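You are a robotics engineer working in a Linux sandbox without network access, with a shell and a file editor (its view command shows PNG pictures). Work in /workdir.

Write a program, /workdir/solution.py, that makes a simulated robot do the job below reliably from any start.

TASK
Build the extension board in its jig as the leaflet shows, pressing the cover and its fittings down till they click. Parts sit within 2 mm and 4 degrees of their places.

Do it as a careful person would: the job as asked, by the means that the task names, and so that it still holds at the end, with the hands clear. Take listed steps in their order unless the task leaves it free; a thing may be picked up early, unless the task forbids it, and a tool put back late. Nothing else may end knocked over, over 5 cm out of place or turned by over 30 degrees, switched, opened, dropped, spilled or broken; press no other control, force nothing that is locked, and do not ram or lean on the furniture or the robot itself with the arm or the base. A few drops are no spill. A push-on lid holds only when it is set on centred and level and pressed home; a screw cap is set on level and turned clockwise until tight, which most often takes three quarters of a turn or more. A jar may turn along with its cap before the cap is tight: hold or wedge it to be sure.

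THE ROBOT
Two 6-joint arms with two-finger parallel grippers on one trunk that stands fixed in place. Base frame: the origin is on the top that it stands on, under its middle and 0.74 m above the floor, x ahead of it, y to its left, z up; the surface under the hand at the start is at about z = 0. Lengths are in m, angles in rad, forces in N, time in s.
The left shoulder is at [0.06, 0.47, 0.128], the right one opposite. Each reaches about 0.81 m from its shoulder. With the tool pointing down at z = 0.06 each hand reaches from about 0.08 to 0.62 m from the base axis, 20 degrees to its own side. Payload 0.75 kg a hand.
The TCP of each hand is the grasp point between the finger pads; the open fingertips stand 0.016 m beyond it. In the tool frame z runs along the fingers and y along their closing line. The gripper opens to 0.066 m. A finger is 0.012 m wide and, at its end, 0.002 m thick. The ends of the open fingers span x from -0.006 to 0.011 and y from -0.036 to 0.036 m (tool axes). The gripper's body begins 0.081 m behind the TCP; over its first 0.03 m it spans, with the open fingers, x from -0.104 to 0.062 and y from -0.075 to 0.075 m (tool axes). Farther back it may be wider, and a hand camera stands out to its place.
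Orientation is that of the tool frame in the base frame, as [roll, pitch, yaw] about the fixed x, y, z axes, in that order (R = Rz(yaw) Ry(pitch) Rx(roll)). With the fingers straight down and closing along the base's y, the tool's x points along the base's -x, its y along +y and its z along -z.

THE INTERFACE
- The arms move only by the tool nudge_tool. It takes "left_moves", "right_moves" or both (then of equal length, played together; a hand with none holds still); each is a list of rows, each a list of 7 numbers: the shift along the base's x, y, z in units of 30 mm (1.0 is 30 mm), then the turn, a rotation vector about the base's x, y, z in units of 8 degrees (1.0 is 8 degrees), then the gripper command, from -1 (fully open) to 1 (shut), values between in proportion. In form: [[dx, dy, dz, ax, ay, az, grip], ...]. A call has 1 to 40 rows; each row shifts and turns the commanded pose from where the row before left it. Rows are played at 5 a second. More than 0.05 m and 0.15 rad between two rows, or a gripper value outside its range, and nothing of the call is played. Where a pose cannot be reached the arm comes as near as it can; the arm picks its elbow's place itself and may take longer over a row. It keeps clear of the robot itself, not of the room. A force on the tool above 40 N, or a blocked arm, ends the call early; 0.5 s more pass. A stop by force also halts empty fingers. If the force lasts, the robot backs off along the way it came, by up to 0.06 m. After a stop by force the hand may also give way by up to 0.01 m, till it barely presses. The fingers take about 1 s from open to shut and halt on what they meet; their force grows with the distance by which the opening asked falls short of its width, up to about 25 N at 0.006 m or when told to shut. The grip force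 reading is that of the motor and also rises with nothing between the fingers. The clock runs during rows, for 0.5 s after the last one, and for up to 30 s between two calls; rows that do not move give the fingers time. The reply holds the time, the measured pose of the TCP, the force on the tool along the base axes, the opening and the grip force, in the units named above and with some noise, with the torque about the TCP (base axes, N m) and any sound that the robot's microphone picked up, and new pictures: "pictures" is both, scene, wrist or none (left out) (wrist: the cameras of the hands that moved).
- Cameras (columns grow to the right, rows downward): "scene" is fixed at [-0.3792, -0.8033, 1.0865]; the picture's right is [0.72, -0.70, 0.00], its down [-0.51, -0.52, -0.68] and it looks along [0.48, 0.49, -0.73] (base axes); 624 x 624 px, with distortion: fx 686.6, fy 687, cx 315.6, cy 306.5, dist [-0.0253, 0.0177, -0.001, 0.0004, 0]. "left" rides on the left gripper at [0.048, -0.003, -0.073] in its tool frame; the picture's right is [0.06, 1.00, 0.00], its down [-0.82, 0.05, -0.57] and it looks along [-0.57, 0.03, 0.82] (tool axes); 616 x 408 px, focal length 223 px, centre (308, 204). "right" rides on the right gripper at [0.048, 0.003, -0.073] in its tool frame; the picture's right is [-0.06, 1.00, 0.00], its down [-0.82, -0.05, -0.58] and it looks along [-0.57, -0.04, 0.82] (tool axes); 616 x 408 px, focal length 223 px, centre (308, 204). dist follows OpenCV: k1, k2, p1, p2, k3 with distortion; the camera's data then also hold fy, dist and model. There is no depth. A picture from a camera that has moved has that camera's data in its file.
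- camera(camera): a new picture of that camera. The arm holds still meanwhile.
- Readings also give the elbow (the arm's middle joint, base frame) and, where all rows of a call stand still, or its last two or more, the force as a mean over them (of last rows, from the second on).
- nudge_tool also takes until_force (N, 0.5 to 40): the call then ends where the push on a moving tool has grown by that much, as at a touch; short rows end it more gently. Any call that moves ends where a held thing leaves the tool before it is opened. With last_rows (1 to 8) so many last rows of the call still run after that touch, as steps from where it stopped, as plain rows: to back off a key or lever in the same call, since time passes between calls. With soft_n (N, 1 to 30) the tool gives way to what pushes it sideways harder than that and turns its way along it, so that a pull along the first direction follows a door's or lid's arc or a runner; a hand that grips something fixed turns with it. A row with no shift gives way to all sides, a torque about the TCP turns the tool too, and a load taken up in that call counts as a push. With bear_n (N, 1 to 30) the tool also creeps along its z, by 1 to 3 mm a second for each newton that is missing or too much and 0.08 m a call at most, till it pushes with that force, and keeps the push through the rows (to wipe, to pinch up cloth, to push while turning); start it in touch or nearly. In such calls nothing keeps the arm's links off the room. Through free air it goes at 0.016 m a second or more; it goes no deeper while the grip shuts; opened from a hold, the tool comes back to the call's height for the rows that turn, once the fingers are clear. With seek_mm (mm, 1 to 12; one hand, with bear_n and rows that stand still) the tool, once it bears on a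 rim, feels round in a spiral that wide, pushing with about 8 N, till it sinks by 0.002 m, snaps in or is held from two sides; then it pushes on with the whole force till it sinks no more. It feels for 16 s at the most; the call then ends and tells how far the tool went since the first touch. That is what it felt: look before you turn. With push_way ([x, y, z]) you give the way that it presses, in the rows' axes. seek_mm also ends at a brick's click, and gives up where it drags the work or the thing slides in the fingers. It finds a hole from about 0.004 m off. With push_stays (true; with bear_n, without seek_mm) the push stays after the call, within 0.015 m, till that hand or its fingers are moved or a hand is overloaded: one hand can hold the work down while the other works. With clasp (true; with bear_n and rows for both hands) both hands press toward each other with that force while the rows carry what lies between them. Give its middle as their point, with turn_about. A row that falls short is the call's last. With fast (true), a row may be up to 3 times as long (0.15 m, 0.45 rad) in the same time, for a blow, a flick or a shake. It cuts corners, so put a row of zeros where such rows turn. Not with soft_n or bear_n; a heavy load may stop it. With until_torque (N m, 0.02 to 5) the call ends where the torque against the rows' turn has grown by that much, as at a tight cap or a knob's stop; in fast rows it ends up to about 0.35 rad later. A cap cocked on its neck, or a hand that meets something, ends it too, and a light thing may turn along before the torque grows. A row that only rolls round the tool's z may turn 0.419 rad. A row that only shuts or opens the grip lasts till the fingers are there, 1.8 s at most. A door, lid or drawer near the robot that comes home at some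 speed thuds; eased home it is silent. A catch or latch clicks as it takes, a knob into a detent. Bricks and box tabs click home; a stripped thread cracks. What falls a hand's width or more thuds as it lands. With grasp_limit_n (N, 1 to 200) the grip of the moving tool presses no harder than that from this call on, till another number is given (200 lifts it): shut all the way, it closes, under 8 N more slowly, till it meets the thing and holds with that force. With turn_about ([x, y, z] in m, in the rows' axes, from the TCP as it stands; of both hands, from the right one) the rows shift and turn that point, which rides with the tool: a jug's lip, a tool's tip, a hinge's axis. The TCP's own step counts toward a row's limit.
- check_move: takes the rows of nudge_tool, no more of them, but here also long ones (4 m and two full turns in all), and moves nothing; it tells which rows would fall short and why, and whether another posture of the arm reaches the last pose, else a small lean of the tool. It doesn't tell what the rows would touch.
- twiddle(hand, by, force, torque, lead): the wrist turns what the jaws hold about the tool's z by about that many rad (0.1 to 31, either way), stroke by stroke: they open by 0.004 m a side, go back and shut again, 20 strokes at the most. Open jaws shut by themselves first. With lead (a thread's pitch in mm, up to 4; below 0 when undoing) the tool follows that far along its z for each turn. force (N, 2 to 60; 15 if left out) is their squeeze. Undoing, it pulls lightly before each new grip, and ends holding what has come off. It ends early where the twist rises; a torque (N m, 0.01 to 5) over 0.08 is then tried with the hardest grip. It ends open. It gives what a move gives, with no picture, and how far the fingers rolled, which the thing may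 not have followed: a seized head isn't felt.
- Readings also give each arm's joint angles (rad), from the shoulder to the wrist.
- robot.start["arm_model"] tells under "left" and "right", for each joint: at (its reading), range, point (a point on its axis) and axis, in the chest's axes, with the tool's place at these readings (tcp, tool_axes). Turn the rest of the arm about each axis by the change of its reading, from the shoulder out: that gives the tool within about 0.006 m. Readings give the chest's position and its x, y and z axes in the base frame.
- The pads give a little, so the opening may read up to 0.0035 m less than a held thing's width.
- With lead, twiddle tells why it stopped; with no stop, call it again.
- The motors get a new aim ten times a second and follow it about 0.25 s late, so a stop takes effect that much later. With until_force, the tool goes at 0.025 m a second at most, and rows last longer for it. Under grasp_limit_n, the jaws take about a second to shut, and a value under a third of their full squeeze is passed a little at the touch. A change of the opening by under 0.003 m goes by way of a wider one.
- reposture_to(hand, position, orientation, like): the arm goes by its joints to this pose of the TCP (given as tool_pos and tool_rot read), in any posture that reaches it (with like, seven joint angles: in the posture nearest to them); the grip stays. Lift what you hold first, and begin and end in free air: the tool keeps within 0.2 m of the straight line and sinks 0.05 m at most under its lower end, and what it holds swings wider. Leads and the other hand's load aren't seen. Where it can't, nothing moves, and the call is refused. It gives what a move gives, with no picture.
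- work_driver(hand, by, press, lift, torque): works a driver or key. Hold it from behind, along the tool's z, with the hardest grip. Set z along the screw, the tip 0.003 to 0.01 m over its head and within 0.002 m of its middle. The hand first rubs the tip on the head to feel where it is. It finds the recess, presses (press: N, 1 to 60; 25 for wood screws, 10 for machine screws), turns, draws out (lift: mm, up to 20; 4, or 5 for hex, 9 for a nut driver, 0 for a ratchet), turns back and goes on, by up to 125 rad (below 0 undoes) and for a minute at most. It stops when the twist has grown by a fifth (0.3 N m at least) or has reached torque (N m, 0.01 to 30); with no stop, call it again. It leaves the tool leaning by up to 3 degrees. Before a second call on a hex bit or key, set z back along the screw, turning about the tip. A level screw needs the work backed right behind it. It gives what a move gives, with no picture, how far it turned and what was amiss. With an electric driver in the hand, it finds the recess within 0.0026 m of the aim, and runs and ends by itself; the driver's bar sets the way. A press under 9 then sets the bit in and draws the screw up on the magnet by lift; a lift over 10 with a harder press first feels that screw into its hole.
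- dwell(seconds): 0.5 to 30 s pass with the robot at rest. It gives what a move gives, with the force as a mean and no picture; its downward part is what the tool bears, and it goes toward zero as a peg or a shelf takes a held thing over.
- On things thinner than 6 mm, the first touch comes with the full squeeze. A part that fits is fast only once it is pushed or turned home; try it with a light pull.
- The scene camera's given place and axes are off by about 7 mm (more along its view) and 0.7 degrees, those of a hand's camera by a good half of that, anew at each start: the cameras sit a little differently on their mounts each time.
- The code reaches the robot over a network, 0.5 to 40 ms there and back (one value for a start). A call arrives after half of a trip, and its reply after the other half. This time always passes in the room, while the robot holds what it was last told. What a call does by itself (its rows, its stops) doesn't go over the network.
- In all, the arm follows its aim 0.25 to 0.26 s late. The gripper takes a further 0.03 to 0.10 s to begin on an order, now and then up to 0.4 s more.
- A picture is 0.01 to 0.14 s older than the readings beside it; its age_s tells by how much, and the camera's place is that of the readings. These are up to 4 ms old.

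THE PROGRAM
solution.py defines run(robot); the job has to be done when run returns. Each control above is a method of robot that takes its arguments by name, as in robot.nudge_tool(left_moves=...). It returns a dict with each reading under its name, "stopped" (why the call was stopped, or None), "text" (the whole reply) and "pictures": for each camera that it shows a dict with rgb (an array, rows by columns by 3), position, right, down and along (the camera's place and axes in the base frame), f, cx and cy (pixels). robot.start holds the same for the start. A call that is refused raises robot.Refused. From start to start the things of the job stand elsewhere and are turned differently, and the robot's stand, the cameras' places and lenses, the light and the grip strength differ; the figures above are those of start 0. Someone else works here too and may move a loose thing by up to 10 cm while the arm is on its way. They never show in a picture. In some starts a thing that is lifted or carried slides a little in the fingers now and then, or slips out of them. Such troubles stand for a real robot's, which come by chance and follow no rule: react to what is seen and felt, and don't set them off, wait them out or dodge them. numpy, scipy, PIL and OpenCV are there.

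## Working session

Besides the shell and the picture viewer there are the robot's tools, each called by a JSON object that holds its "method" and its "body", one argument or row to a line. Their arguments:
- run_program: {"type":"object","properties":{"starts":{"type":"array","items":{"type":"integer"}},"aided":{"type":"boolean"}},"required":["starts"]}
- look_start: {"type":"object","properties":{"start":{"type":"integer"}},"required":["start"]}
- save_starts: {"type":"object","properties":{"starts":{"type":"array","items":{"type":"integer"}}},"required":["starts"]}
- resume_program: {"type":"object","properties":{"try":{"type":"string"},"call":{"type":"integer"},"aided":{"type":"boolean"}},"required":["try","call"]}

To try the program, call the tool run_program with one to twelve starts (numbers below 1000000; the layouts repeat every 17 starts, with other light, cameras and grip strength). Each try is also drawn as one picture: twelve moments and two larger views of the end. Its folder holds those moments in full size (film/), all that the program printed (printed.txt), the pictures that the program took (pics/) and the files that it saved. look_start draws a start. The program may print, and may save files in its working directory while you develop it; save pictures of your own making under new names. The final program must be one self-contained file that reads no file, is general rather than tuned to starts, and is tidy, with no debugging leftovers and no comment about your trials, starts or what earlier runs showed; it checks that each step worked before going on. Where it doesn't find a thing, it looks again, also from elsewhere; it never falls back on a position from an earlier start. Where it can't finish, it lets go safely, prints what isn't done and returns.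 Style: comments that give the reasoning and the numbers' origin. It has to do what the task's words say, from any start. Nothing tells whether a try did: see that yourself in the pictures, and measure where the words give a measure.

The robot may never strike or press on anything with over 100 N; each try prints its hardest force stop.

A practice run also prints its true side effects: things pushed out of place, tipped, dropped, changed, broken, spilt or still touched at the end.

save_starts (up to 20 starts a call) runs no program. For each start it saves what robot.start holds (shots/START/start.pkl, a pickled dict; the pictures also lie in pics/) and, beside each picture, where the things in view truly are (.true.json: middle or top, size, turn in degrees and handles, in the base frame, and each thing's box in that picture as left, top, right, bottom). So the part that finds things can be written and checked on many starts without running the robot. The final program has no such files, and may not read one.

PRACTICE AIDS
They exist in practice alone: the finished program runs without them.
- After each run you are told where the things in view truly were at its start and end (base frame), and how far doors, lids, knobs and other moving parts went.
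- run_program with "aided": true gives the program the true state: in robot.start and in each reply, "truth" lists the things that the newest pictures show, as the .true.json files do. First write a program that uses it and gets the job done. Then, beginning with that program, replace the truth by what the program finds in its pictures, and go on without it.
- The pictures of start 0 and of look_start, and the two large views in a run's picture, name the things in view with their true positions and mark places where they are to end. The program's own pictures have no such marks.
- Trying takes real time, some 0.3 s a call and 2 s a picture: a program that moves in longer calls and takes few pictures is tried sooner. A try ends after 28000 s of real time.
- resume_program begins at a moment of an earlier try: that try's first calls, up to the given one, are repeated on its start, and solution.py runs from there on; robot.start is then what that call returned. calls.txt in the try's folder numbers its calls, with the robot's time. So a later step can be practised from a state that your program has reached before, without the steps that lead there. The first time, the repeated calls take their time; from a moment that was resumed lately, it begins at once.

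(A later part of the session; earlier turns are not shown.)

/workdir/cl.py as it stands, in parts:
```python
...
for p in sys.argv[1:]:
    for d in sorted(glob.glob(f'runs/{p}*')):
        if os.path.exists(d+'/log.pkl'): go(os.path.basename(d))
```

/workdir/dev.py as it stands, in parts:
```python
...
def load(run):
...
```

{"method": "resume_program", "body": {
  "try": "042_start203",
  "call": 331,
  "aided": true
}}

```text
start 203: the program ran to its end; ended at 848 s after 1 calls; force stops 0; side effects: none; picture: runs/047_start203/film.png
truly, at the start (base frame, m): white lower shell middle [0.338, 0.358, 0.011], turned -91.0 degrees; red contact strip middle [0.339, -0.282, 0.017], turned -72.0 degrees; green contact strip middle [0.37, -0.271, 0.017], turned -72.0 degrees; black contact strip middle [0.308, -0.292, 0.017], turned -72.0 degrees; terminal block middle [0.592, 0.355, 0.01], turned 106.0 degrees; blue cover middle [0.446, 0.001, 0.014], turned -92.0 degrees; socket insert middle [0.145, -0.107, 0.01], turned -130.0 degrees; socket insert middle [0.553, -0.195, 0.01], turned -11.0 degrees; socket insert middle [0.606, -0.401, 0.01], turned 34.0 degrees; socket insert middle [0.284, -0.452, 0.01], turned 39.0 degrees; switch module middle [0.456, 0.347, 0.011], turned 27.0 degrees; fuse holder middle [0.384, 0.192, 0.011], turned 7.0 degrees; pilot lens middle [0.148, 0.242, 0.01], turned 136.0 degrees; leaflet middle [0.605, 0.097, 0.133], turned -89.0 degrees; strip stand middle [0.339, -0.282, 0.006], turned -72.0 degrees; small parts stand middle [0.405, 0.395, 0.007], turned -90.0 degrees
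truly, at the end (base frame, m): white lower shell middle [0.301, 0.027, 0.021], turned -90.0 degrees; blue cover middle [0.301, 0.026, 0.036], turned -90.0 degrees; socket insert middle [0.301, -0.073, 0.049], turned -90.0 degrees; socket insert middle [0.301, 0.065, 0.049], turned -90.0 degrees; socket insert middle [0.301, 0.019, 0.049], turned -90.0 degrees; socket insert middle [0.301, -0.027, 0.049], turned -90.0 degrees; switch module middle [0.301, 0.105, 0.051], turned -90.0 degrees; fuse holder middle [0.384, 0.192, 0.011], turned 7.0 degrees; pilot lens middle [0.314, 0.134, 0.053], turned -92.0 degrees; small parts stand middle [0.405, 0.395, 0.007], turned -90.0 degrees; strip stand middle [0.335, -0.283, 0.006], turned -72.0 degrees; leaflet middle [0.605, 0.097, 0.133], turned -89.0 degrees
heard snap | None [0.3191, 0.1396, 0.0648] [1.3, -2.2, 1.4] 0.028 088, -0.4651, 0.4261] left joints allow a turn about the tool's z of: [5.061, -1.047] chest position: [-0.0001, -0.0, 0.128] chest axes: [[1.0, 0.0, 0.0], [0.0, 1.0, 0.0], [0.0, 0.0, 1.0]] heard: snap
[{'name': 'pilot lens', 'centre': [0.314, 0.134, 0.053], 'size': [0.012, 0.012, 0.02], 'yaw': -92.0, 'tilt': 0, 'foot_top_z': [0.042, 0.063]}]
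```

```bash
cd /workdir && cat > solution.py <<'EOF'
def run(robot):
    def show(r, pic=True):
        t = robot.camera(camera='scene').get('truth') or []
        t += robot.camera(camera='left').get('truth') or []
        t = {x['name']: x for x in t}
        print(r.get('heard'), r['left_tool_pos'], r['left_contact_force'], [(n[:6], t[n]['centre'], t[n]['foot_top_z'], t[n]['tilt']) for n in ('pilot lens', 'switch module') if n in t])
    r = robot.nudge_tool(left_moves=[[0, 0, 0, 0, 0, 0, 1]] * 6, pictures='none')
    show(r)
    z = r['left_tool_pos'][2]
    r = robot.nudge_tool(left_moves=[[0, 0, -(z - 0.086) / 0.03 / 8, 0, 0, 0, 1]] * 8 + [[0, 0, 0, 0, 0, 0, 1]] * 2, pictures='none')
    show(r)
    for i in range(9):
        r = robot.nudge_tool(left_moves=[[0, 0, -0.04, 0, 0, 0, 1]] * 3 + [[0, 0, 0, 0, 0, 0, 1]] * 2, pictures='none')
        show(r)
    r = robot.nudge_tool(left_moves=[[0, 0, 0.3, 0, 0, 0, 1]] * 8, pictures='none')
    show(r)
EOF
```

```text
(no output)
```

{"method": "resume_program", "body": {
  "try": "042_start203",
  "call": 332,
  "aided": true
}}

```text
start 203: the program ran to its end; ended at 871 s after 36 calls; force stops 0; side effects: none; picture: runs/048_start203/film.png
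truly, at the start (base frame, m): white lower shell middle [0.338, 0.358, 0.011], turned -91.0 degrees; red contact strip middle [0.339, -0.282, 0.017], turned -72.0 degrees; green contact strip middle [0.37, -0.271, 0.017], turned -72.0 degrees; black contact strip middle [0.308, -0.292, 0.017], turned -72.0 degrees; terminal block middle [0.592, 0.355, 0.01], turned 106.0 degrees; blue cover middle [0.446, 0.001, 0.014], turned -92.0 degrees; socket insert middle [0.145, -0.107, 0.01], turned -130.0 degrees; socket insert middle [0.553, -0.195, 0.01], turned -11.0 degrees; socket insert middle [0.606, -0.401, 0.01], turned 34.0 degrees; socket insert middle [0.284, -0.452, 0.01], turned 39.0 degrees; switch module middle [0.456, 0.347, 0.011], turned 27.0 degrees; fuse holder middle [0.384, 0.192, 0.011], turned 7.0 degrees; pilot lens middle [0.148, 0.242, 0.01], turned 136.0 degrees; leaflet middle [0.605, 0.097, 0.133], turned -89.0 degrees; strip stand middle [0.339, -0.282, 0.006], turned -72.0 degrees; small parts stand middle [0.405, 0.395, 0.007], turned -90.0 degrees
truly, at the end (base frame, m): white lower shell middle [0.299, 0.027, 0.021], turned -90.0 degrees; blue cover middle [0.299, 0.026, 0.036], turned -90.0 degrees; socket insert middle [0.299, -0.073, 0.049], turned -90.0 degrees; socket insert middle [0.299, 0.065, 0.049], turned -90.0 degrees; socket insert middle [0.299, 0.019, 0.049], turned -90.0 degrees; socket insert middle [0.299, -0.027, 0.049], turned -90.0 degrees; switch module middle [0.3, 0.105, 0.051], turned -90.0 degrees; fuse holder middle [0.384, 0.192, 0.011], turned 7.0 degrees; pilot lens middle [0.313, 0.134, 0.053], turned -92.0 degrees; strip stand middle [0.335, -0.283, 0.006], turned -72.0 degrees; leaflet middle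 [0.605, 0.097, 0.133], turned -89.0 degrees; small parts stand middle [0.405, 0.395, 0.007], turned -90.0 degrees
None [0.3196, 0.1407, 0.09] [-0.4, -1.2, -3.8] [('pilot ', [0.314, 0.134, 0.053], [0.042, 0.063], 0), ('switch', [0.301, 0.105, 0.051], [0.039, 0.063], 2)]
None [0.3206, 0.139, 0.0905] [1.3, -2.8, -0.6] [('pilot ', [0.314, 0.134, 0.053], [0.042, 0.063], 0), ('switch', [0.301, 0.105, 0.051], [0.039, 0.063], 2)]
None [0.3221, 0.1374, 0.0904] [1.9, -3.7, 0.6] [('pilot ', [0.314, 0.134, 0.053], [0.042, 0.063], 0), ('switch', [0.301, 0.105, 0.051], [0.039, 0.063], 2)]
None [0.3228, 0.1368, 0.0896] [1.0, -2.5, 1.8] [('pilot ', [0.314, 0.134, 0.053], [0.042, 0.063], 0), ('switch', [0.301, 0.105, 0.051], [0.039, 0.063], 2)]
None [0.3226, 0.1371, 0.0869] [-0.1, 0.6, 3.1] [('pilot ', [0.314, 0.134, 0.053], [0.042, 0.063], 0), ('switch', [0.301, 0.105, 0.051], [0.039, 0.063], 2)]
None [0.3229, 0.1367, 0.0845] [0.8, -1.0, 2.9] [('pilot ', [0.314, 0.134, 0.053], [0.042, 0.063], 0), ('switch', [0.301, 0.105, 0.051], [0.039, 0.063], 2)]
None [0.3223, 0.1375, 0.0805] [0.5, -1.3, 3.5] [('pilot ', [0.314, 0.134, 0.053], [0.042, 0.063], 0), ('switch', [0.301, 0.105, 0.051], [0.039, 0.063], 2)]
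None [0.3229, 0.137, 0.0769] [1.0, -0.8, 5.5] [('pilot ', [0.314, 0.134, 0.053], [0.042, 0.063], 0), ('switch', [0.301, 0.105, 0.051], [0.039, 0.062], 2)]
None [0.3239, 0.136, 0.0749] [1.0, -1.2, 5.4] [('pilot ', [0.314, 0.134, 0.053], [0.042, 0.063], 0), ('switch', [0.301, 0.105, 0.051], [0.039, 0.062], 2)]
None [0.3241, 0.1364, 0.072] [1.4, -1.7, 4.6] [('pilot ', [0.313, 0.134, 0.053], [0.042, 0.063], 0), ('switch', [0.3, 0.104, 0.051], [0.039, 0.062], 2)]
None [0.3248, 0.1359, 0.0701] [0.6, -1.5, 6.4] [('pilot ', [0.313, 0.134, 0.053], [0.042, 0.063], 0), ('switch', [0.3, 0.104, 0.051], [0.039, 0.062], 2)]
None [0.3209, 0.1399, 0.1247] [0.0, 0.2, -4.3] [('pilot ', [0.313, 0.134, 0.053], [0.042, 0.063], 0), ('switch', [0.3, 0.105, 0.051], [0.039, 0.063], 2)]
```

```bash
cd /workdir && cat > solution.py <<'EOF'
import numpy as np
def run(robot):
    def show(r, pic=True):
        t = robot.camera(camera='left').get('truth') or []
        t = {x['name']: x for x in t}
        print(r.get('heard'), r['left_tool_pos'], r['left_contact_force'], [(n[:6], t[n]['centre'], t[n]['foot_top_z'], t[n]['tilt']) for n in ('pilot lens',) if n in t])
    r = robot.nudge_tool(left_moves=[[0, 0, 0, 0, 0, 0, 1]] * 6, pictures='none')
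    for i in range(16):
        p = np.array(r['left_tool_pos']); d = 0.8 * (np.array([0.3191, 0.1396]) - p[:2]) / 0.03 / 3
        r = robot.nudge_tool(left_moves=[[d[0], d[1], -0.025, 0, 0, 0, 1]] * 3 + [[0, 0, 0, 0, 0, 0, 1]] * 2, pictures='none')
        if i > 5: show(r)
    r = robot.nudge_tool(left_moves=[[0, 0, 0.3, 0, 0, 0, 1]] * 8, pictures='none')
    show(r)
EOF
```

```text
(no output)
```

{"method": "resume_program", "body": {
  "try": "042_start203",
  "call": 332,
  "aided": true
}}

```text
start 203: the program ran to its end; ended at 878 s after 29 calls; force stops 0; side effects: none; picture: runs/049_start203/film.png
truly, at the start (base frame, m): white lower shell middle [0.338, 0.358, 0.011], turned -91.0 degrees; red contact strip middle [0.339, -0.282, 0.017], turned -72.0 degrees; green contact strip middle [0.37, -0.271, 0.017], turned -72.0 degrees; black contact strip middle [0.308, -0.292, 0.017], turned -72.0 degrees; terminal block middle [0.592, 0.355, 0.01], turned 106.0 degrees; blue cover middle [0.446, 0.001, 0.014], turned -92.0 degrees; socket insert middle [0.145, -0.107, 0.01], turned -130.0 degrees; socket insert middle [0.553, -0.195, 0.01], turned -11.0 degrees; socket insert middle [0.606, -0.401, 0.01], turned 34.0 degrees; socket insert middle [0.284, -0.452, 0.01], turned 39.0 degrees; switch module middle [0.456, 0.347, 0.011], turned 27.0 degrees; fuse holder middle [0.384, 0.192, 0.011], turned 7.0 degrees; pilot lens middle [0.148, 0.242, 0.01], turned 136.0 degrees; leaflet middle [0.605, 0.097, 0.133], turned -89.0 degrees; strip stand middle [0.339, -0.282, 0.006], turned -72.0 degrees; small parts stand middle [0.405, 0.395, 0.007], turned -90.0 degrees
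truly, at the end (base frame, m): white lower shell middle [0.3, 0.027, 0.021], turned -90.0 degrees; blue cover middle [0.3, 0.026, 0.036], turned -90.0 degrees; socket insert middle [0.3, -0.073, 0.049], turned -90.0 degrees; socket insert middle [0.3, 0.065, 0.049], turned -90.0 degrees; socket insert middle [0.3, 0.019, 0.049], turned -90.0 degrees; socket insert middle [0.3, -0.027, 0.049], turned -90.0 degrees; switch module middle [0.301, 0.105, 0.051], turned -90.0 degrees; fuse holder middle [0.384, 0.192, 0.011], turned 7.0 degrees; pilot lens middle [0.314, 0.134, 0.053], turned -92.0 degrees; strip stand middle [0.335, -0.283, 0.006], turned -72.0 degrees; leaflet middle [0.605, 0.097, 0.133], turned -89.0 degrees; small parts stand middle [0.405, 0.395, 0.007], turned -90.0 degrees
None [0.3196, 0.1395, 0.0823] [3.9, -2.4, 2.0] [('pilot ', [0.314, 0.134, 0.053], [0.042, 0.063], 0)]
None [0.3197, 0.1393, 0.0817] [2.8, -1.8, 2.0] [('pilot ', [0.314, 0.134, 0.053], [0.042, 0.063], 0)]
None [0.3192, 0.1398, 0.0791] [2.9, -1.3, 2.5] [('pilot ', [0.314, 0.134, 0.053], [0.042, 0.063], 0)]
None [0.3192, 0.1394, 0.0785] [1.4, -0.8, 2.9] [('pilot ', [0.314, 0.134, 0.053], [0.042, 0.063], 0)]
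None [0.3194, 0.1395, 0.077] [1.1, -1.0, 6.3] [('pilot ', [0.314, 0.134, 0.053], [0.042, 0.063], 0)]
None [0.3196, 0.1393, 0.0769] [2.4, -1.8, 11.0] [('pilot ', [0.314, 0.134, 0.053], [0.042, 0.063], 0)]
None [0.3197, 0.1393, 0.0769] [1.5, 0.3, 13.9] [('pilot ', [0.314, 0.134, 0.053], [0.042, 0.063], 0)]
None [0.3196, 0.1393, 0.0769] [1.1, 0.7, 15.6] [('pilot ', [0.314, 0.134, 0.053], [0.042, 0.063], 1)]
None [0.3196, 0.1393, 0.0769] [0.5, 2.3, 18.1] [('pilot ', [0.314, 0.134, 0.053], [0.042, 0.063], 1)]
None [0.3195, 0.1393, 0.0768] [-0.3, 1.9, 19.1] [('pilot ', [0.314, 0.134, 0.053], [0.042, 0.063], 1)]
None [0.3154, 0.1433, 0.1228] [0.5, 0.2, -3.5] [('pilot ', [0.314, 0.134, 0.053], [0.042, 0.063], 0)]
```

```bash
cd /workdir && cat > sn.py <<'EOF'
"""sn.py PREFIX...: when each snap was heard, and the height at which the part ended"""
import sys,glob,os,pickle,numpy as np
NM={'cover':'blue cover','socket':'socket insert','switch':'switch module'}
for p in sys.argv[1:]:
  for d in sorted(glob.glob(f'runs/{p}*')):
    if not os.path.exists(d+'/log.pkl'): continue
    L=pickle.load(open(d+'/log.pkl','rb'))
    for i,(n,k,r,note) in enumerate(L):
        h=r.get('heard') or ''
        if ('snap' in h or 'pop' in h) and note:
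            hand='left' if 'left_moves' in k else 'right'; name=NM.get(note[0],note[0]); p0=np.array(r[hand+'_tool_pos'])
            after=None
            for j in range(i,len(L)):
                ts=[t for t in L[j][2].get('truth') or [] if t['name']==name and t['centre'][2]>.03]
                ts=[t for t in ts if np.hypot(*(np.array(t['centre'])-p0)[:2])<(.03 if name=='blue cover' else .022)]
                if ts and j>i: after=ts[0]; break
            f=[L[j][2][hand+'_contact_force'][2] for j in (i-2,i-1,i)]
            z=after and round(1000*(after['centre'][2]+np.mean(after['foot_top_z']))/2,1)
            print(os.path.basename(d),i,note[0].replace(' ','_'),note[1],h.replace(' ',''),'z',z,'tilt',after and after['tilt'],'ft',after and after['foot_top_z'],'f',f,'seek' if 'seek_mm' in k else '')
EOF
python sn.py 03 041 043 > /tmp/sn.txt; wc -l /tmp/sn.txt; awk '{print $3,$4,$5,"z",$7,"tilt",$9}' /tmp/sn.txt | sort | uniq -c
```

```text
526 /tmp/sn.txt
      6 cover insert snap z 36.0 tilt 0
     60 cover press snap z 36.0 tilt 0
      1 fuse_holder open snap z 52.8 tilt 0
     63 fuse_holder press snap z 51.8 tilt 0
      1 fuse_holder press snap z 51.8 tilt 1
     56 pilot_lens press snap z 51.3 tilt 0
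      5 pilot_lens press snap z 51.3 tilt 1
      4 pilot_lens press snap z 51.3 tilt 2
      6 socket insert snap z 48.8 tilt 0
    258 socket press snap z 48.8 tilt 0
      1 switch insert snap z 51.8 tilt 1
     20 switch press snap z 50.0 tilt 0
      6 switch press snap z 50.2 tilt 0
      6 switch press snap z 50.2 tilt 1
      3 switch press snap z 50.8 tilt 1
      4 switch press snap z 50.8 tilt 2
      9 switch press snap z 51.0 tilt 3
      6 switch press snap z 51.0 tilt 4
      3 switch press snap z 51.3 tilt 4
      7 switch press snap z 51.3 tilt 5
      1 switch press snap z 51.3 tilt 6
```

```bash
cd /workdir && grep -n -i -B1 -A8 "switch" src/c_models.py | head -90; cat > sw2.py <<'EOF'
import sys,glob,os,pickle,numpy as np
for p in sys.argv[1:]:
  for d in sorted(glob.glob(f'runs/{p}*')):
    if not os.path.exists(d+'/log.pkl'): continue
    L=pickle.load(open(d+'/log.pkl','rb')); seq=[]
    for i,(n,k,r,note) in enumerate(L):
        if note and note[0]=='switch' and 'snap' in (r.get('heard') or ''): seq.append('SNAP')
        for t in r.get('truth') or []:
            if t['name']=='switch module':
                e=(t['centre'][2],t['tilt'],tuple(t['foot_top_z']))
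                if (not seq or seq[-1]!=e) and (e[0]<.056): seq.append(e)
    print(os.path.basename(d),*[e if e=='SNAP' else '%d/%d°/%d-%d'%(1000*e[0]+.1,e[1],1000*e[2][0]+.1,1000*e[2][1]+.1) for e in seq])
EOF
python sw2.py 036 041 | cut -c1-250
```

```text
84-
85:def switch_mesh():
86-    m = Mesh(gloss=0.25)
87-    m.box(14, 22, 0, 11, DARK)
88-    m.solid([oblong(18.6, 27.7, z, radius=1.2) for z in (11, 18)], DARK)
89-    rocker = oblong(12.2, 20.2, 20.3, 0, -0.4)
90-    rocker[:, 2] += 1.45 * np.sign(rocker[:, 1])
91-    m.solid([oblong(12.2, 20.2, 18, 0, -0.4), rocker], RED)
92-    return m.done()
93-
--
178-SOCKET = Kind("socket", socket_mesh(), [(0, 46), (QUARTER, 40)], (0, 0, 11), depth=11, clicks=True)
179:SWITCH = Kind("switch", switch_mesh(), [(0, 28), (QUARTER, 19)], (0, 0, 11), depth=11, clicks=True)
180-LENS = Kind("pilot lens", turned_mesh(3.6, ((5.9, 9), (5.9, 18), (3.6, 20.7)), 0.9 * WHITE, YELLOW),
181-            [(k * np.pi / 6, 12) for k in range(6)], (0, 0, 9), turns=ROUND, depth=9, clicks=True)
182-FUSE = Kind("fuse holder", turned_mesh(4.4, ((6.9, 9), (6.9, 20.8)), STEEL, DARK),
183-            [(k * np.pi / 6, 14) for k in range(6)], (0, 0, 9), turns=ROUND, depth=9, clicks=True)
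184-
185-# The leaflet's steps in their order: each part with its place in the jig's frame.
186-STEPS = ([(SHELL, flat(0, 0, JIG_TOP))]
187-         + [(STRIPS[name], flat(30, y, SHELL_TOP - RECESS)) for name, y in CHANNELS.items()]
--
189-         + [(kind, flat(x, y, COVER_TOP - kind.depth)) for kind, x, y in
190:            [(SOCKET, x, 0) for x in WINDOWS] + [(SWITCH, -79, 0), (LENS, -109, 13.5), (FUSE, -109, -13.5)]])
191-# Large things are sought first, so that no piece of them is taken for a small one.
192:SOUGHT = (LEAFLET, JIG, STAND, COVER, SHELL, BLOCK, SOCKET, TERMINAL, *STRIPS.values(), SWITCH, LENS, FUSE)
193-RACKS = {LENS: BLOCK, FUSE: BLOCK, **{strip: STAND for strip in STRIPS.values()}}
194-COUNTS = {kind: len(WINDOWS) if kind is SOCKET else 1 for kind in SOUGHT}
036_start110 11/0°/0-22 47/0°/36-59 55/8°/42-68 54/10°/41-68 53/10°/39-66 SNAP 50/0°/39-61 50/0°/39-62 50/0°/39-61 50/0°/39-62 50/0°/39-61 50/0°/39-62 50/0°/39-61 50/0°/39-62 50/0°/39-61 50/0°/39-62
036_start111 11/0°/0-22 46/0°/35-58 55/0°/44-66 55/1°/43-66 54/4°/41-66 52/5°/40-65 SNAP 50/0°/39-62 50/0°/39-61 50/0°/39-62 50/0°/39-61 50/0°/39-62 50/0°/39-61 50/0°/39-62 50/0°/39-61 50/0°/39-62 50/0°/39-61 50/0°/39-62
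036_start112 11/0°/0-22 46/0°/35-57 55/0°/44-67 55/1°/44-67 54/7°/41-67 53/9°/40-66 SNAP 52/6°/39-64 51/5°/39-64 52/5°/39-64 51/5°/39-64 52/5°/39-64 51/5°/39-64 52/5°/39-64 51/5°/39-64 52/5°/39-64 51/5°/39-64 52/5°/39-64
036_start113 11/0°/0-22 46/0°/35-57 55/9°/42-69 55/11°/42-69 54/12°/40-69 53/11°/39-66 SNAP 50/0°/39-61 50/0°/39-62 50/0°/39-61 50/0°/39-62 50/0°/39-61 50/0°/39-62
036_start114 11/0°/0-22 46/0°/35-57 55/0°/44-67 55/1°/44-67 55/5°/42-67 54/7°/41-67 52/7°/39-65 SNAP 50/0°/39-62 51/1°/39-62 50/0°/39-62
036_start115 11/0°/0-22 45/1°/34-57 55/0°/43-66 54/0°/43-65 54/1°/43-65 54/0°/43-65 54/2°/42-66 53/4°/41-66 53/5°/40-65 SNAP 51/4°/39-64 51/3°/39-63
036_start116 11/0°/0-22 45/0°/33-56 52/0°/41-64 52/2°/40-63 SNAP 50/1°/39-62 51/1°/39-62 50/0°/39-62 50/1°/39-62 50/0°/39-62 50/1°/39-62 50/0°/39-62
036_start117 11/0°/0-22 46/0°/35-58 55/0°/44-67 55/4°/43-67 55/7°/42-68 53/9°/39-66 SNAP 51/4°/39-63 51/3°/39-63
036_start118 11/0°/0-22 46/0°/35-57 55/0°/43-66 55/1°/43-66 54/5°/42-67 52/6°/39-65 SNAP 51/3°/39-63
036_start119 11/0°/0-22
036_start120 11/0°/0-22 45/0°/33-56 55/1°/44-67 55/6°/42-67 55/7°/42-68 54/7°/41-67 52/7°/39-65 SNAP 50/0°/39-61 50/0°/39-62 50/0°/39-61 50/0°/39-62
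036_start121 11/0°/0-22 45/0°/34-56 55/7°/42-68 53/10°/39-66 52/7°/39-65 SNAP 50/0°/39-61 50/0°/39-62 50/0°/39-61 50/0°/39-62 50/0°/39-61 50/0°/39-62 50/0°/39-61 50/0°/39-62
041_start122 11/0°/0-22 47/0°/36-58 55/1°/44-66 55/1°/43-66 55/5°/42-67 54/6°/41-67 SNAP 51/3°/39-63 51/4°/39-64 51/3°/39-63
041_start123 11/0°/0-22 46/0°/35-57 54/10°/41-68 54/11°/40-68 54/11°/40-67 SNAP 50/0°/39-61 50/0°/39-62 50/0°/39-61 50/0°/39-62 50/0°/39-61 50/0°/39-62 50/0°/39-61 50/0°/39-62 50/0°/39-61 50/0°/39-62
041_start124 11/0°/0-22 47/0°/35-58 55/8°/41-68 54/10°/40-67 52/8°/39-65 SNAP 50/1°/39-62 50/0°/39-62
041_start125 11/0°/0-22 46/0°/34-57 55/7°/42-67 54/9°/41-67 53/11°/39-67 SNAP 51/5°/39-64 51/4°/39-63 51/3°/39-63
041_start127 11/0°/0-22 46/0°/35-57 55/7°/42-68 53/9°/40-67 SNAP 51/5°/39-64 51/4°/39-64 51/3°/39-63
041_start128 11/0°/0-22 47/0°/35-58 55/0°/44-67 55/0°/44-66 54/4°/42-67 54/6°/41-67 52/6°/39-64 SNAP 50/0°/39-61 50/0°/39-62 50/0°/39-61 50/0°/39-62 50/0°/39-61 50/0°/39-62 50/0°/39-61 50/0°/39-62
041_start129 11/0°/0-22 45/0°/33-56 55/0°/44-66 55/1°/44-66 55/0°/44-66 55/4°/42-67 54/6°/42-67 53/9°/39-66 SNAP 51/6°/39-64 51/5°/39-64 51/4°/39-64 51/5°/39-64 51/4°/39-64
041_start130 11/0°/0-22 46/0°/35-57 53/1°/41-64 52/1°/40-63 SNAP 50/1°/39-62
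041_start131 11/0°/0-22 44/0°/33-55 55/6°/42-68 54/9°/41-67 SNAP 51/3°/39-63 51/2°/39-63
041_start160 11/0°/0-22 46/0°/35-57 55/0°/44-66 54/0°/43-66 54/0°/43-65 54/2°/42-66 53/4°/41-65 SNAP 51/3°/39-63 51/2°/39-63
```

```bash
cd /workdir && sed -n 140,184p src/c_models.py; grep -n "FINGERTIP *=\|FINGERS *=" -A6 src/*.py | head -40; cat > sw3.py <<'EOF'
import sys,glob,os,pickle,numpy as np
NM={'cover':'blue cover','socket':'socket insert','switch':'switch module'}
kind=sys.argv[1]
for p in sys.argv[2:]:
  for d in sorted(glob.glob(f'runs/{p}*')):
    if not os.path.exists(d+'/log.pkl'): continue
    L=pickle.load(open(d+'/log.pkl','rb')); seq=[]; last=None
    for i,(n,k,r,note) in enumerate(L):
        if not note or note[0]!=kind or note[1] not in('insert','open','verify','press'): 
            if seq: print(os.path.basename(d),*seq); seq=[]; last=None
            continue
        hand='left' if 'left_moves' in k else 'right'; p0=np.array(r[hand+'_tool_pos'])
        ts=[t for t in r.get('truth') or [] if t['name']==NM.get(kind,kind) and np.hypot(*(np.array(t['centre'])-p0)[:2])<.03]
        if 'snap' in (r.get('heard') or ''): seq.append('SNAP')
        if ts:
            t=ts[0]; e='%s%.1f/%d°'%(note[1][0],1000*(t['centre'][2]+np.mean(t['foot_top_z']))/2,t['tilt'])
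            if e!=last and t['centre'][2]<.06: seq.append(e+('(%dN)'%r[hand+'_contact_force'][2] if note[1]=='press' else '')); last=e
EOF
for k in switch "pilot lens" "fuse holder"; do echo $k; python sw3.py "$k" 041 | cut -c1-200; done; python sw3.py socket 041_start12[23] | cut -c1-200;  python sw3.py cover 041_start12 | cut -c1-200
```

```text
    return m


FINGERS = {side: finger_mesh(side) for side in (1, -1)}
FINGERTIP = np.array([4.0, 0, 15.5])  # midway between the middles of both tips, in the tool's frame


class Kind:
    """What is known about one sort of thing.

    grips: (turn of the closing line from the part's y, width there); grip_at: where the fingertips
    go; slide: how far along x the grip may be moved; turns: turns about z that leave it the same;
    depth: how far it goes into its place; clicks: whether it has to be pressed home.
    """

    def __init__(self, name, mesh, grips=(), grip_at=(0, 0, 0), slide=0, turns=1, depth=0, clicks=False):
        self.name, self.mesh, self.grips, self.grip_at = name, mesh, grips, np.array(grip_at, float)
        self.slide, self.turns, self.depth, self.clicks = slide, turns, depth, clicks
        self.body = [(mesh, np.eye(4))]
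        self.symmetries = [flat(0, 0, 0, 2 * np.pi * k / turns) for k in range(turns)]
        self.top = mesh.high[2]
        self.radius = np.linalg.norm(np.maximum(mesh.high, -mesh.low)[:2])
        # Any higher than this over its place, it may be standing on the rim; a long one with one end.
        self.proud = depth - 4 if self.radius < 50 else depth / 2 - 0.5
        self.gauge = 35 < (mesh.high - mesh.low)[1] < 120  # broad and level, so of use for the calibration


QUARTER = np.pi / 2
ROUND = 12  # a round part is tried at this many turns
JIG, LEAFLET = Kind("jig", jig_mesh()), Kind("leaflet", leaflet_mesh())
STAND, BLOCK = Kind("strip stand", stand_mesh(), turns=2), Kind("small parts stand", block_mesh(), turns=2)
# The fingertips stay 1 to 3 mm over whatever the part comes to rest in.
SHELL = Kind("shell", shell_mesh(), [(0, 58)], (0, 0, 3), slide=40, depth=8)
COVER = Kind("cover", cover_mesh(), [(0, 58)], (0, 0, 11), slide=40, depth=10, clicks=True)
STRIPS = {name: Kind(name + " strip", strip_mesh(name), [(0, 8)], (TABS[name], 0, 14.5),
                     turns=1 if TABS[name] else 2, depth=RECESS) for name in CHANNELS}
TERMINAL = Kind("terminal block", terminal_mesh(), [(0, 32), (QUARTER, 18)], (0, 0, 9.5),
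                turns=2, depth=RECESS)
SOCKET = Kind("socket", socket_mesh(), [(0, 46), (QUARTER, 40)], (0, 0, 11), depth=11, clicks=True)
SWITCH = Kind("switch", switch_mesh(), [(0, 28), (QUARTER, 19)], (0, 0, 11), depth=11, clicks=True)
LENS = Kind("pilot lens", turned_mesh(3.6, ((5.9, 9), (5.9, 18), (3.6, 20.7)), 0.9 * WHITE, YELLOW),
            [(k * np.pi / 6, 12) for k in range(6)], (0, 0, 9), turns=ROUND, depth=9, clicks=True)
FUSE = Kind("fuse holder", turned_mesh(4.4, ((6.9, 9), (6.9, 20.8)), STEEL, DARK),
            [(k * np.pi / 6, 14) for k in range(6)], (0, 0, 9), turns=ROUND, depth=9, clicks=True)

src/c_models.py:143:FINGERS = {side: finger_mesh(side) for side in (1, -1)}
src/c_models.py:144:FINGERTIP = np.array([4.0, 0, 15.5])  # midway between the middles of both tips, in the tool's frame
src/c_models.py-145-
src/c_models.py-146-
src/c_models.py-147-class Kind:
src/c_models.py-148-    """What is known about one sort of thing.
src/c_models.py-149-
src/c_models.py-150-    grips: (turn of the closing line from the part's y, width there); grip_at: where the fingertips
switch
041_start122 i58.2/1° i56.0/1° i55.0/1° o55.0/1° v55.0/1° p55.0/1°(-3N) p54.8/1°(7N) p54.8/5°(10N) p54.0/6°(11N) SNAP p51.0/3°(9N)
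041_start123 i58.0/1° i56.8/1° o56.8/1° v56.8/1° p56.8/1°(-3N) p56.0/3°(6N) p54.3/10°(10N) p54.0/11°(10N) p53.8/11°(10N) SNAP p50.0/0°(10N) p50.2/0°(-4N)
041_start124 i57.0/1° i55.8/1° o56.0/1° v56.0/1° p56.0/1°(-2N) p56.0/3°(6N) p54.8/8°(9N) p53.8/10°(10N) p52.0/8°(10N) SNAP p50.2/1°(13N) p50.2/0°(1N)
041_start125 i56.8/1° i55.8/1° o55.8/1° v55.8/1° p55.8/1°(-3N) p55.8/2°(6N) p54.8/7°(9N) p54.0/9°(9N) p53.0/11°(11N) SNAP p51.3/5°(14N) p51.0/4°(5N) p51.0/3°(-5N)
041_start127 i56.8/0° i55.8/0° o55.8/0° v55.8/0° p55.8/0°(-2N) p55.8/2°(6N) p55.0/7°(9N) p53.3/9°(8N) SNAP p51.3/5°(10N) p51.3/4°(3N) p51.0/3°(-5N)
041_start128 i56.8/0° i55.2/0° i55.0/0° o55.0/0° v55.0/0° p55.0/0°(-3N) p54.3/4°(10N) p54.0/6°(13N) p51.8/6°(11N) SNAP p50.0/0°(14N) p50.2/0°(-5N)
041_start129 i56.0/0° i55.0/0° i55.0/1° o55.0/1° v55.0/0° p55.0/0°(-3N) p54.8/4°(9N) p54.3/6°(11N) p52.8/9°(10N) SNAP p51.3/6°(14N) p51.3/5°(7N) p51.3/4°(-4N)
041_start130 i52.8/1° o52.8/1° v52.8/1° p52.8/1°(-2N) p51.8/1°(10N) SNAP p50.2/1°(12N)
041_start131 i58.0/1° i56.0/1° o56.0/1° v56.0/1° p56.0/1°(-2N) p55.0/6°(9N) p54.0/9°(10N) SNAP p51.0/3°(11N) p51.0/2°(-4N)
041_start160 i59.2/0° i56.2/0° i55.0/0° i54.2/0° o54.2/0° v54.2/0° p54.2/0°(-2N) p54.0/0°(5N) p54.0/2°(11N) p53.0/4°(10N) SNAP p51.0/3°(10N) p51.0/2°(-4N)
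pilot lens
041_start122 i58.2/1° i54.8/1° o52.8/1° v52.8/0° p52.8/0°(-4N) p52.8/1°(5N) p52.3/1°(5N) p52.3/2°(8N) p52.3/3°(8N) p52.0/4°(8N) SNAP p51.3/2°(13N) p51.3/0°(-3N)
041_start123 i59.2/0° i58.2/0° i52.8/1° i52.8/2° o52.8/0° v52.8/0° p52.8/0°(-3N) p52.3/1°(7N) SNAP p51.3/1°(13N) p51.3/0°(-5N)
041_start124 i55.0/0° i54.2/0° o52.8/0° v52.8/0° p52.8/0°(-1N) p52.3/1°(6N) SNAP p51.3/0°(8N)
041_start125 i57.0/1° i53.8/1° o52.8/0° v52.8/0° p52.8/0°(-4N) p52.3/0°(6N) SNAP p51.3/0°(13N)
041_start127 i54.8/0° o52.8/0° v52.8/0° p52.8/0°(-2N) p52.8/1°(4N) p52.3/3°(7N) SNAP p51.3/0°(10N)
041_start128 i56.0/0° i52.8/0° i52.3/0° i52.3/1° o52.8/0° v52.8/0° p52.8/0°(-2N) p52.8/1°(4N) p52.3/2°(6N) p52.3/4°(7N) SNAP p51.3/2°(12N) p51.3/0°(4N)
041_start129 i59.0/0° i54.8/1° o52.8/0° v52.8/0° p52.8/0°(-2N) p52.3/0°(5N) p52.3/1°(10N) SNAP p51.3/0°(13N)
041_start130 i59.0/0° i53.8/1° o52.8/0° v52.8/0° p52.8/0°(-3N) p52.8/1°(2N) p52.3/1°(7N) p52.3/2°(9N) SNAP p51.3/0°(14N)
041_start131 i58.8/1° i54.0/1° o52.8/0° v52.8/0° p52.8/0°(-3N) p52.0/5°(7N) SNAP p51.3/2°(12N) p51.3/0°(4N)
041_start160 i58.8/1° i54.8/1° o52.8/0° v52.8/0° p52.8/0°(-1N) p52.8/1°(5N) p52.3/1°(6N) p52.0/3°(8N) SNAP p51.3/1°(13N) p51.3/0°(-3N)
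fuse holder
041_start122 i58.8/1° i53.0/1° o52.8/0° v52.8/0° p52.8/0°(-3N) SNAP p51.8/0°(9N)
041_start123 i58.8/1° i54.8/1° o52.8/0° v52.8/0° p52.8/0°(-4N) p52.8/1°(5N) SNAP p51.8/0°(10N)
041_start124 i58.8/0° i53.2/0° o52.8/0° v52.8/0° p52.8/0°(-2N) SNAP p51.8/0°(5N)
041_start125 i57.2/0° i54.0/0° o52.8/0° v52.8/0° p52.8/0°(-3N) SNAP p51.8/0°(10N)
041_start127 i58.8/0° i54.2/0° o52.8/0° v52.8/0° p52.8/0°(-2N) p52.8/1°(3N) p52.3/2°(8N) SNAP p51.8/1°(11N) p51.8/0°(4N)
041_start128 i56.8/0° i52.8/0° SNAP o52.8/0° v52.8/0°
041_start129 i58.2/0° i55.2/0° i55.2/1° o52.8/0° v52.8/0° p52.8/0°(-3N) p52.8/1°(6N) SNAP p51.8/0°(8N)
041_start130 i58.2/0° i53.8/0° o52.8/0° v52.8/0° p52.8/0°(-3N) SNAP p51.8/0°(12N)
041_start131 i57.2/0° i56.8/0° o52.8/0° v52.8/0° p52.8/0°(-2N) p52.8/1°(7N) SNAP p51.8/0°(8N)
041_start160 i59.0/0° i54.0/0° o52.8/0° v52.8/0° p52.8/0°(-3N) SNAP p51.8/0°(9N)
041_start122 i58.8/1° i57.8/1° i54.2/0° i58.8/0° i57.8/0° i57.0/1° i51.3/4° i51.8/4° o49.8/0° v49.8/0° p49.8/0°(-1N) SNAP p48.8/0°(6N)
041_start122 i59.0/1° i59.2/1° i56.8/1° i52.0/1° i51.0/1° o49.8/0° v49.8/0° p49.8/0°(0N) SNAP p48.8/0°(8N)
041_start122 i59.0/0° i57.8/0° SNAP i48.8/0° o48.8/0° v48.8/0°
041_start122 i58.0/0° i52.2/0° i51.3/0° o49.8/0° v49.8/0° p49.8/0°(-3N) SNAP p48.8/0°(4N)
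041_start123 i57.8/0° i52.0/0° o52.0/1° v49.8/0° p49.8/0°(-3N) SNAP p48.8/0°(6N)
041_start123 i57.2/1° i51.3/0° o49.8/0° v49.8/0° p49.8/0°(-2N) SNAP p48.8/0°(4N)
041_start123 i57.8/0° i52.0/0° i51.8/0° o52.3/5° v49.8/0° p49.8/0°(-3N) SNAP p48.8/0°(8N)
041_start123 i57.0/1° i51.0/1° o50.0/1° v49.8/0° p49.8/0°(-3N) SNAP p48.8/0°(5N)
041_start122 i51.0/0° i45.0/0° i41.2/1° i37.2/1° o37.0/0° v37.0/0° p37.0/0°(-4N) SNAP p36.0/0°(7N)
041_start123 i48.8/0° i48.2/0° i50.0/0° i43.2/0° i39.0/0° o37.0/0° v37.0/0° p37.0/0°(-2N) p36.8/0°(6N) SNAP p36.0/0°(8N)
041_start124 i48.0/0° i46.8/0° i40.8/0° i37.0/0° SNAP i36.0/0° o36.0/0° v36.0/0°
041_start125 i50.2/0° i44.0/0° i38.0/1° SNAP i36.0/0° o36.0/0° v36.0/0°
041_start127 i51.0/0° i50.8/0° i49.0/0° i44.0/0° i39.2/0° i38.8/0° o37.0/0° v37.0/0° p37.0/0°(-2N) p36.8/0°(5N) SNAP p36.0/0°(5N)
041_start128 i49.8/1° i48.0/1° i49.0/1° i44.2/1° i39.2/1° i38.0/1° o37.0/0° v37.0/0° p37.0/0°(-2N) p36.8/0°(5N) SNAP p36.0/0°(8N)
041_start129 i52.0/0° i49.8/0° i46.2/0° i48.2/0° i47.2/0° i48.0/0° i49.8/0° i52.0/1° i52.0/0° i45.8/0° i40.0/0° i38.2/0° o37.0/0° v37.0/0° p37.0/0°(-3N) SNAP p36.0/0°(2N)
```

```bash
cd /workdir && grep "switch insert" /tmp/sn.txt; r=$(grep "switch insert" /tmp/sn.txt | cut -d' ' -f1); python sw3.py switch $r; n=$(grep "switch insert" /tmp/sn.txt | cut -d' ' -f2); awk -v n=$n '$1>=n-8 && $1<=n+2' runs/$r/trace.txt | cut -c1-200; echo; for r in runs/041_* runs/036_*; do awk '/== switch/{f=1} /== pilot/{f=0} f&&/ in /{printf "%s %s %s %s %s | ", $2,$3,$4,$5,$9} f&&/EV/{printf "%s %s | ",$2,$3} f&&/ plan /{g=$15" "$16" "$17} END{print g}' $r/trace.txt; done; sed -n '/^def strain/,/^def plan_way/p' src/h_room.py | head -100
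```

```text
030_start56 317 switch insert snap z 51.8 tilt 1 ft [0.04, 0.063] f [3.6, 5.4, 0.1] seek
030_start56 i57.0/0° i56.2/1° SNAP i51.3/1° o51.8/1° v51.8/1°
309 home [0.6 -0.5 1.6] 0.12
310 home [1.2 -1.0 3.4] 0.18
311 home [-1.0 0.5 0.2] 0.06
312 home [-1.0 1.5 -2.0] 0.19
313 home [-0.0 -1.3 3.2] 0.17
314 home [1.0 -1.3 3.4] 0.17
314 over [-1.3 -1.0 11.1 -0.2 0.3 -0.0]
316 in [0.2 -0.3 7.0 0.1 -0.3 0.1] () [-1.7 -2.1 -1.3 -0.3 1.0 0.3]
317 EV seek and): it sank and bears again, or is (0.00 -0.00 -0.00)
317 in [1.2 0.8 2.4 0.2 -0.6 -0.1] (snap) [-1.8 -2.2 -1.7 -0.1 1.0 0.6]
319 EV adrift [0.3 9.8 21.9 0.9 -3.1 -0.8]
319 == pilot lens 871.50
319 plan pilot lens left 0.64 28 [522.4 341.1 -0.0] [3.5 -2.0 -24.5 0.0 0.0 150.0] [315.4 37.3 41.4]

in [0.2 0.5 6.5 () | -180.0] [299.8 100.9
in [0.6 0.6 5.8 () | 0.0] [307.8 6.5
in [0.5 0.4 5.6 () | 0.0] [301.8 7.6
in [0.9 0.9 4.5 () | 0.0] [293.8 103.5
in [0.0 0.7 4.9 () | 0.0] [297.1 107.4
in [0.7 0.3 3.6 () | 0.0] [201.2 102.2
in [1.2 1.1 3.8 () | 0.0] [298.4 103.8
in [0.0 1.1 8.7 () | EV seek | EV eased | in [0.1 1.5 1.8 () | EV adrift | -180.0] [303.5 55.9
in [-0.1 0.4 4.9 () | 0.0] [299.0 1.8
in [0.5 0.7 3.3 () | 0.0] [202.7 105.5
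in [0.5 0.3 5.7 () | 0.0] [299.9 107.5
in [0.4 0.4 3.9 () | 0.0] [201.5 101.1
in [0.2 1.1 4.6 () | 0.0] [297.1 103.0
in [-0.5 0.5 6.8 () | -180.0] [304.1 55.1
in [0.6 0.4 4.6 () | 0.0] [298.5 2.8
in [-0.4 0.7 3.8 () | -180.0] [294.6 100.4
in [-0.5 0.4 7.1 () | EV seek | in [-0.2 1.3 1.4 () | EV adrift | 0.0] [294.7 105.5
in [0.4 0.4 4.5 () | -180.0] [251.8 54.9
in [0.2 0.6 3.6 () | 0.0] [302.6 102.4

in [0.6 0.8 3.3 () | 0.0] [301.8 53.3
in [0.7 0.4 5.0 () | 0.0] [299.4 100.2
def strain(arm, T):
    """A cost for leaning, for working near a joint's end, and for doing again what has gone wrong."""
    lean = np.pi - tilt_of(T)
    if lean > 56 * DEG:  # the gripper's body would meet the table
        return np.inf
    spare = min(arm.spare(T), arm.spare(raised(T, 30)))
    repeats = sum(np.linalg.norm((T - other)[:2, 3]) < 70 and np.trace(T[:3, :3] @ other[:3, :3].T) > 2.85
                  for other in arm.mishaps)  # a trace of 2.85 is a turn of 22 degrees
    return np.inf if spare < 0.03 else 0.06 / spare + (lean / (17 * DEG)) ** 2 + 0.4 * repeats ** 3


Transfer = collections.namedtuple("Transfer", "cost arm grasp tool opening target")
NO_TRANSFER = Transfer(np.inf, *[None] * 5)


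def plan_transfer(arms, thing, targets, obstacles, kept=None):
    """The best way to bring a thing to one of `targets`.

    A change from the `kept` one needs new pictures. These scatter more for a fallen part, so the
    change has to gain more there.
    """
    options = []
    for arm, grasp in itertools.product(arms, grasps_of(thing.kind, thing.rest.upright)):
        tool = thing.T @ grasp.tool
        cost = grasp.cost + strain(arm, tool)
        if kept and arm is kept.arm and (apart(tool, kept.tool) < [15, 10 * DEG]).all():
            cost -= 1 if thing.rest.upright else 4
        if cost < np.inf:
            options += [(cost + strain(arm, T @ grasp.tool), arm, grasp, T) for T in targets]

    taking = functools.cache(lambda grasp: obstacles.opening(thing.T @ grasp.tool, grasp.width))
    best = NO_TRANSFER
    for cost, arm, grasp, T in sorted(options, key=lambda option: option[0]):
        if cost >= best.cost:
            break
        cost += taking(grasp)[0]
        if cost < best.cost:
            cost += obstacles.opening(raised(T, 2.5 * thing.kind.clicks) @ grasp.tool, grasp.width)[0]
        if cost < best.cost:
            best = Transfer(cost, arm, grasp, thing.T @ grasp.tool, taking(grasp)[1], T)
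    return best
```

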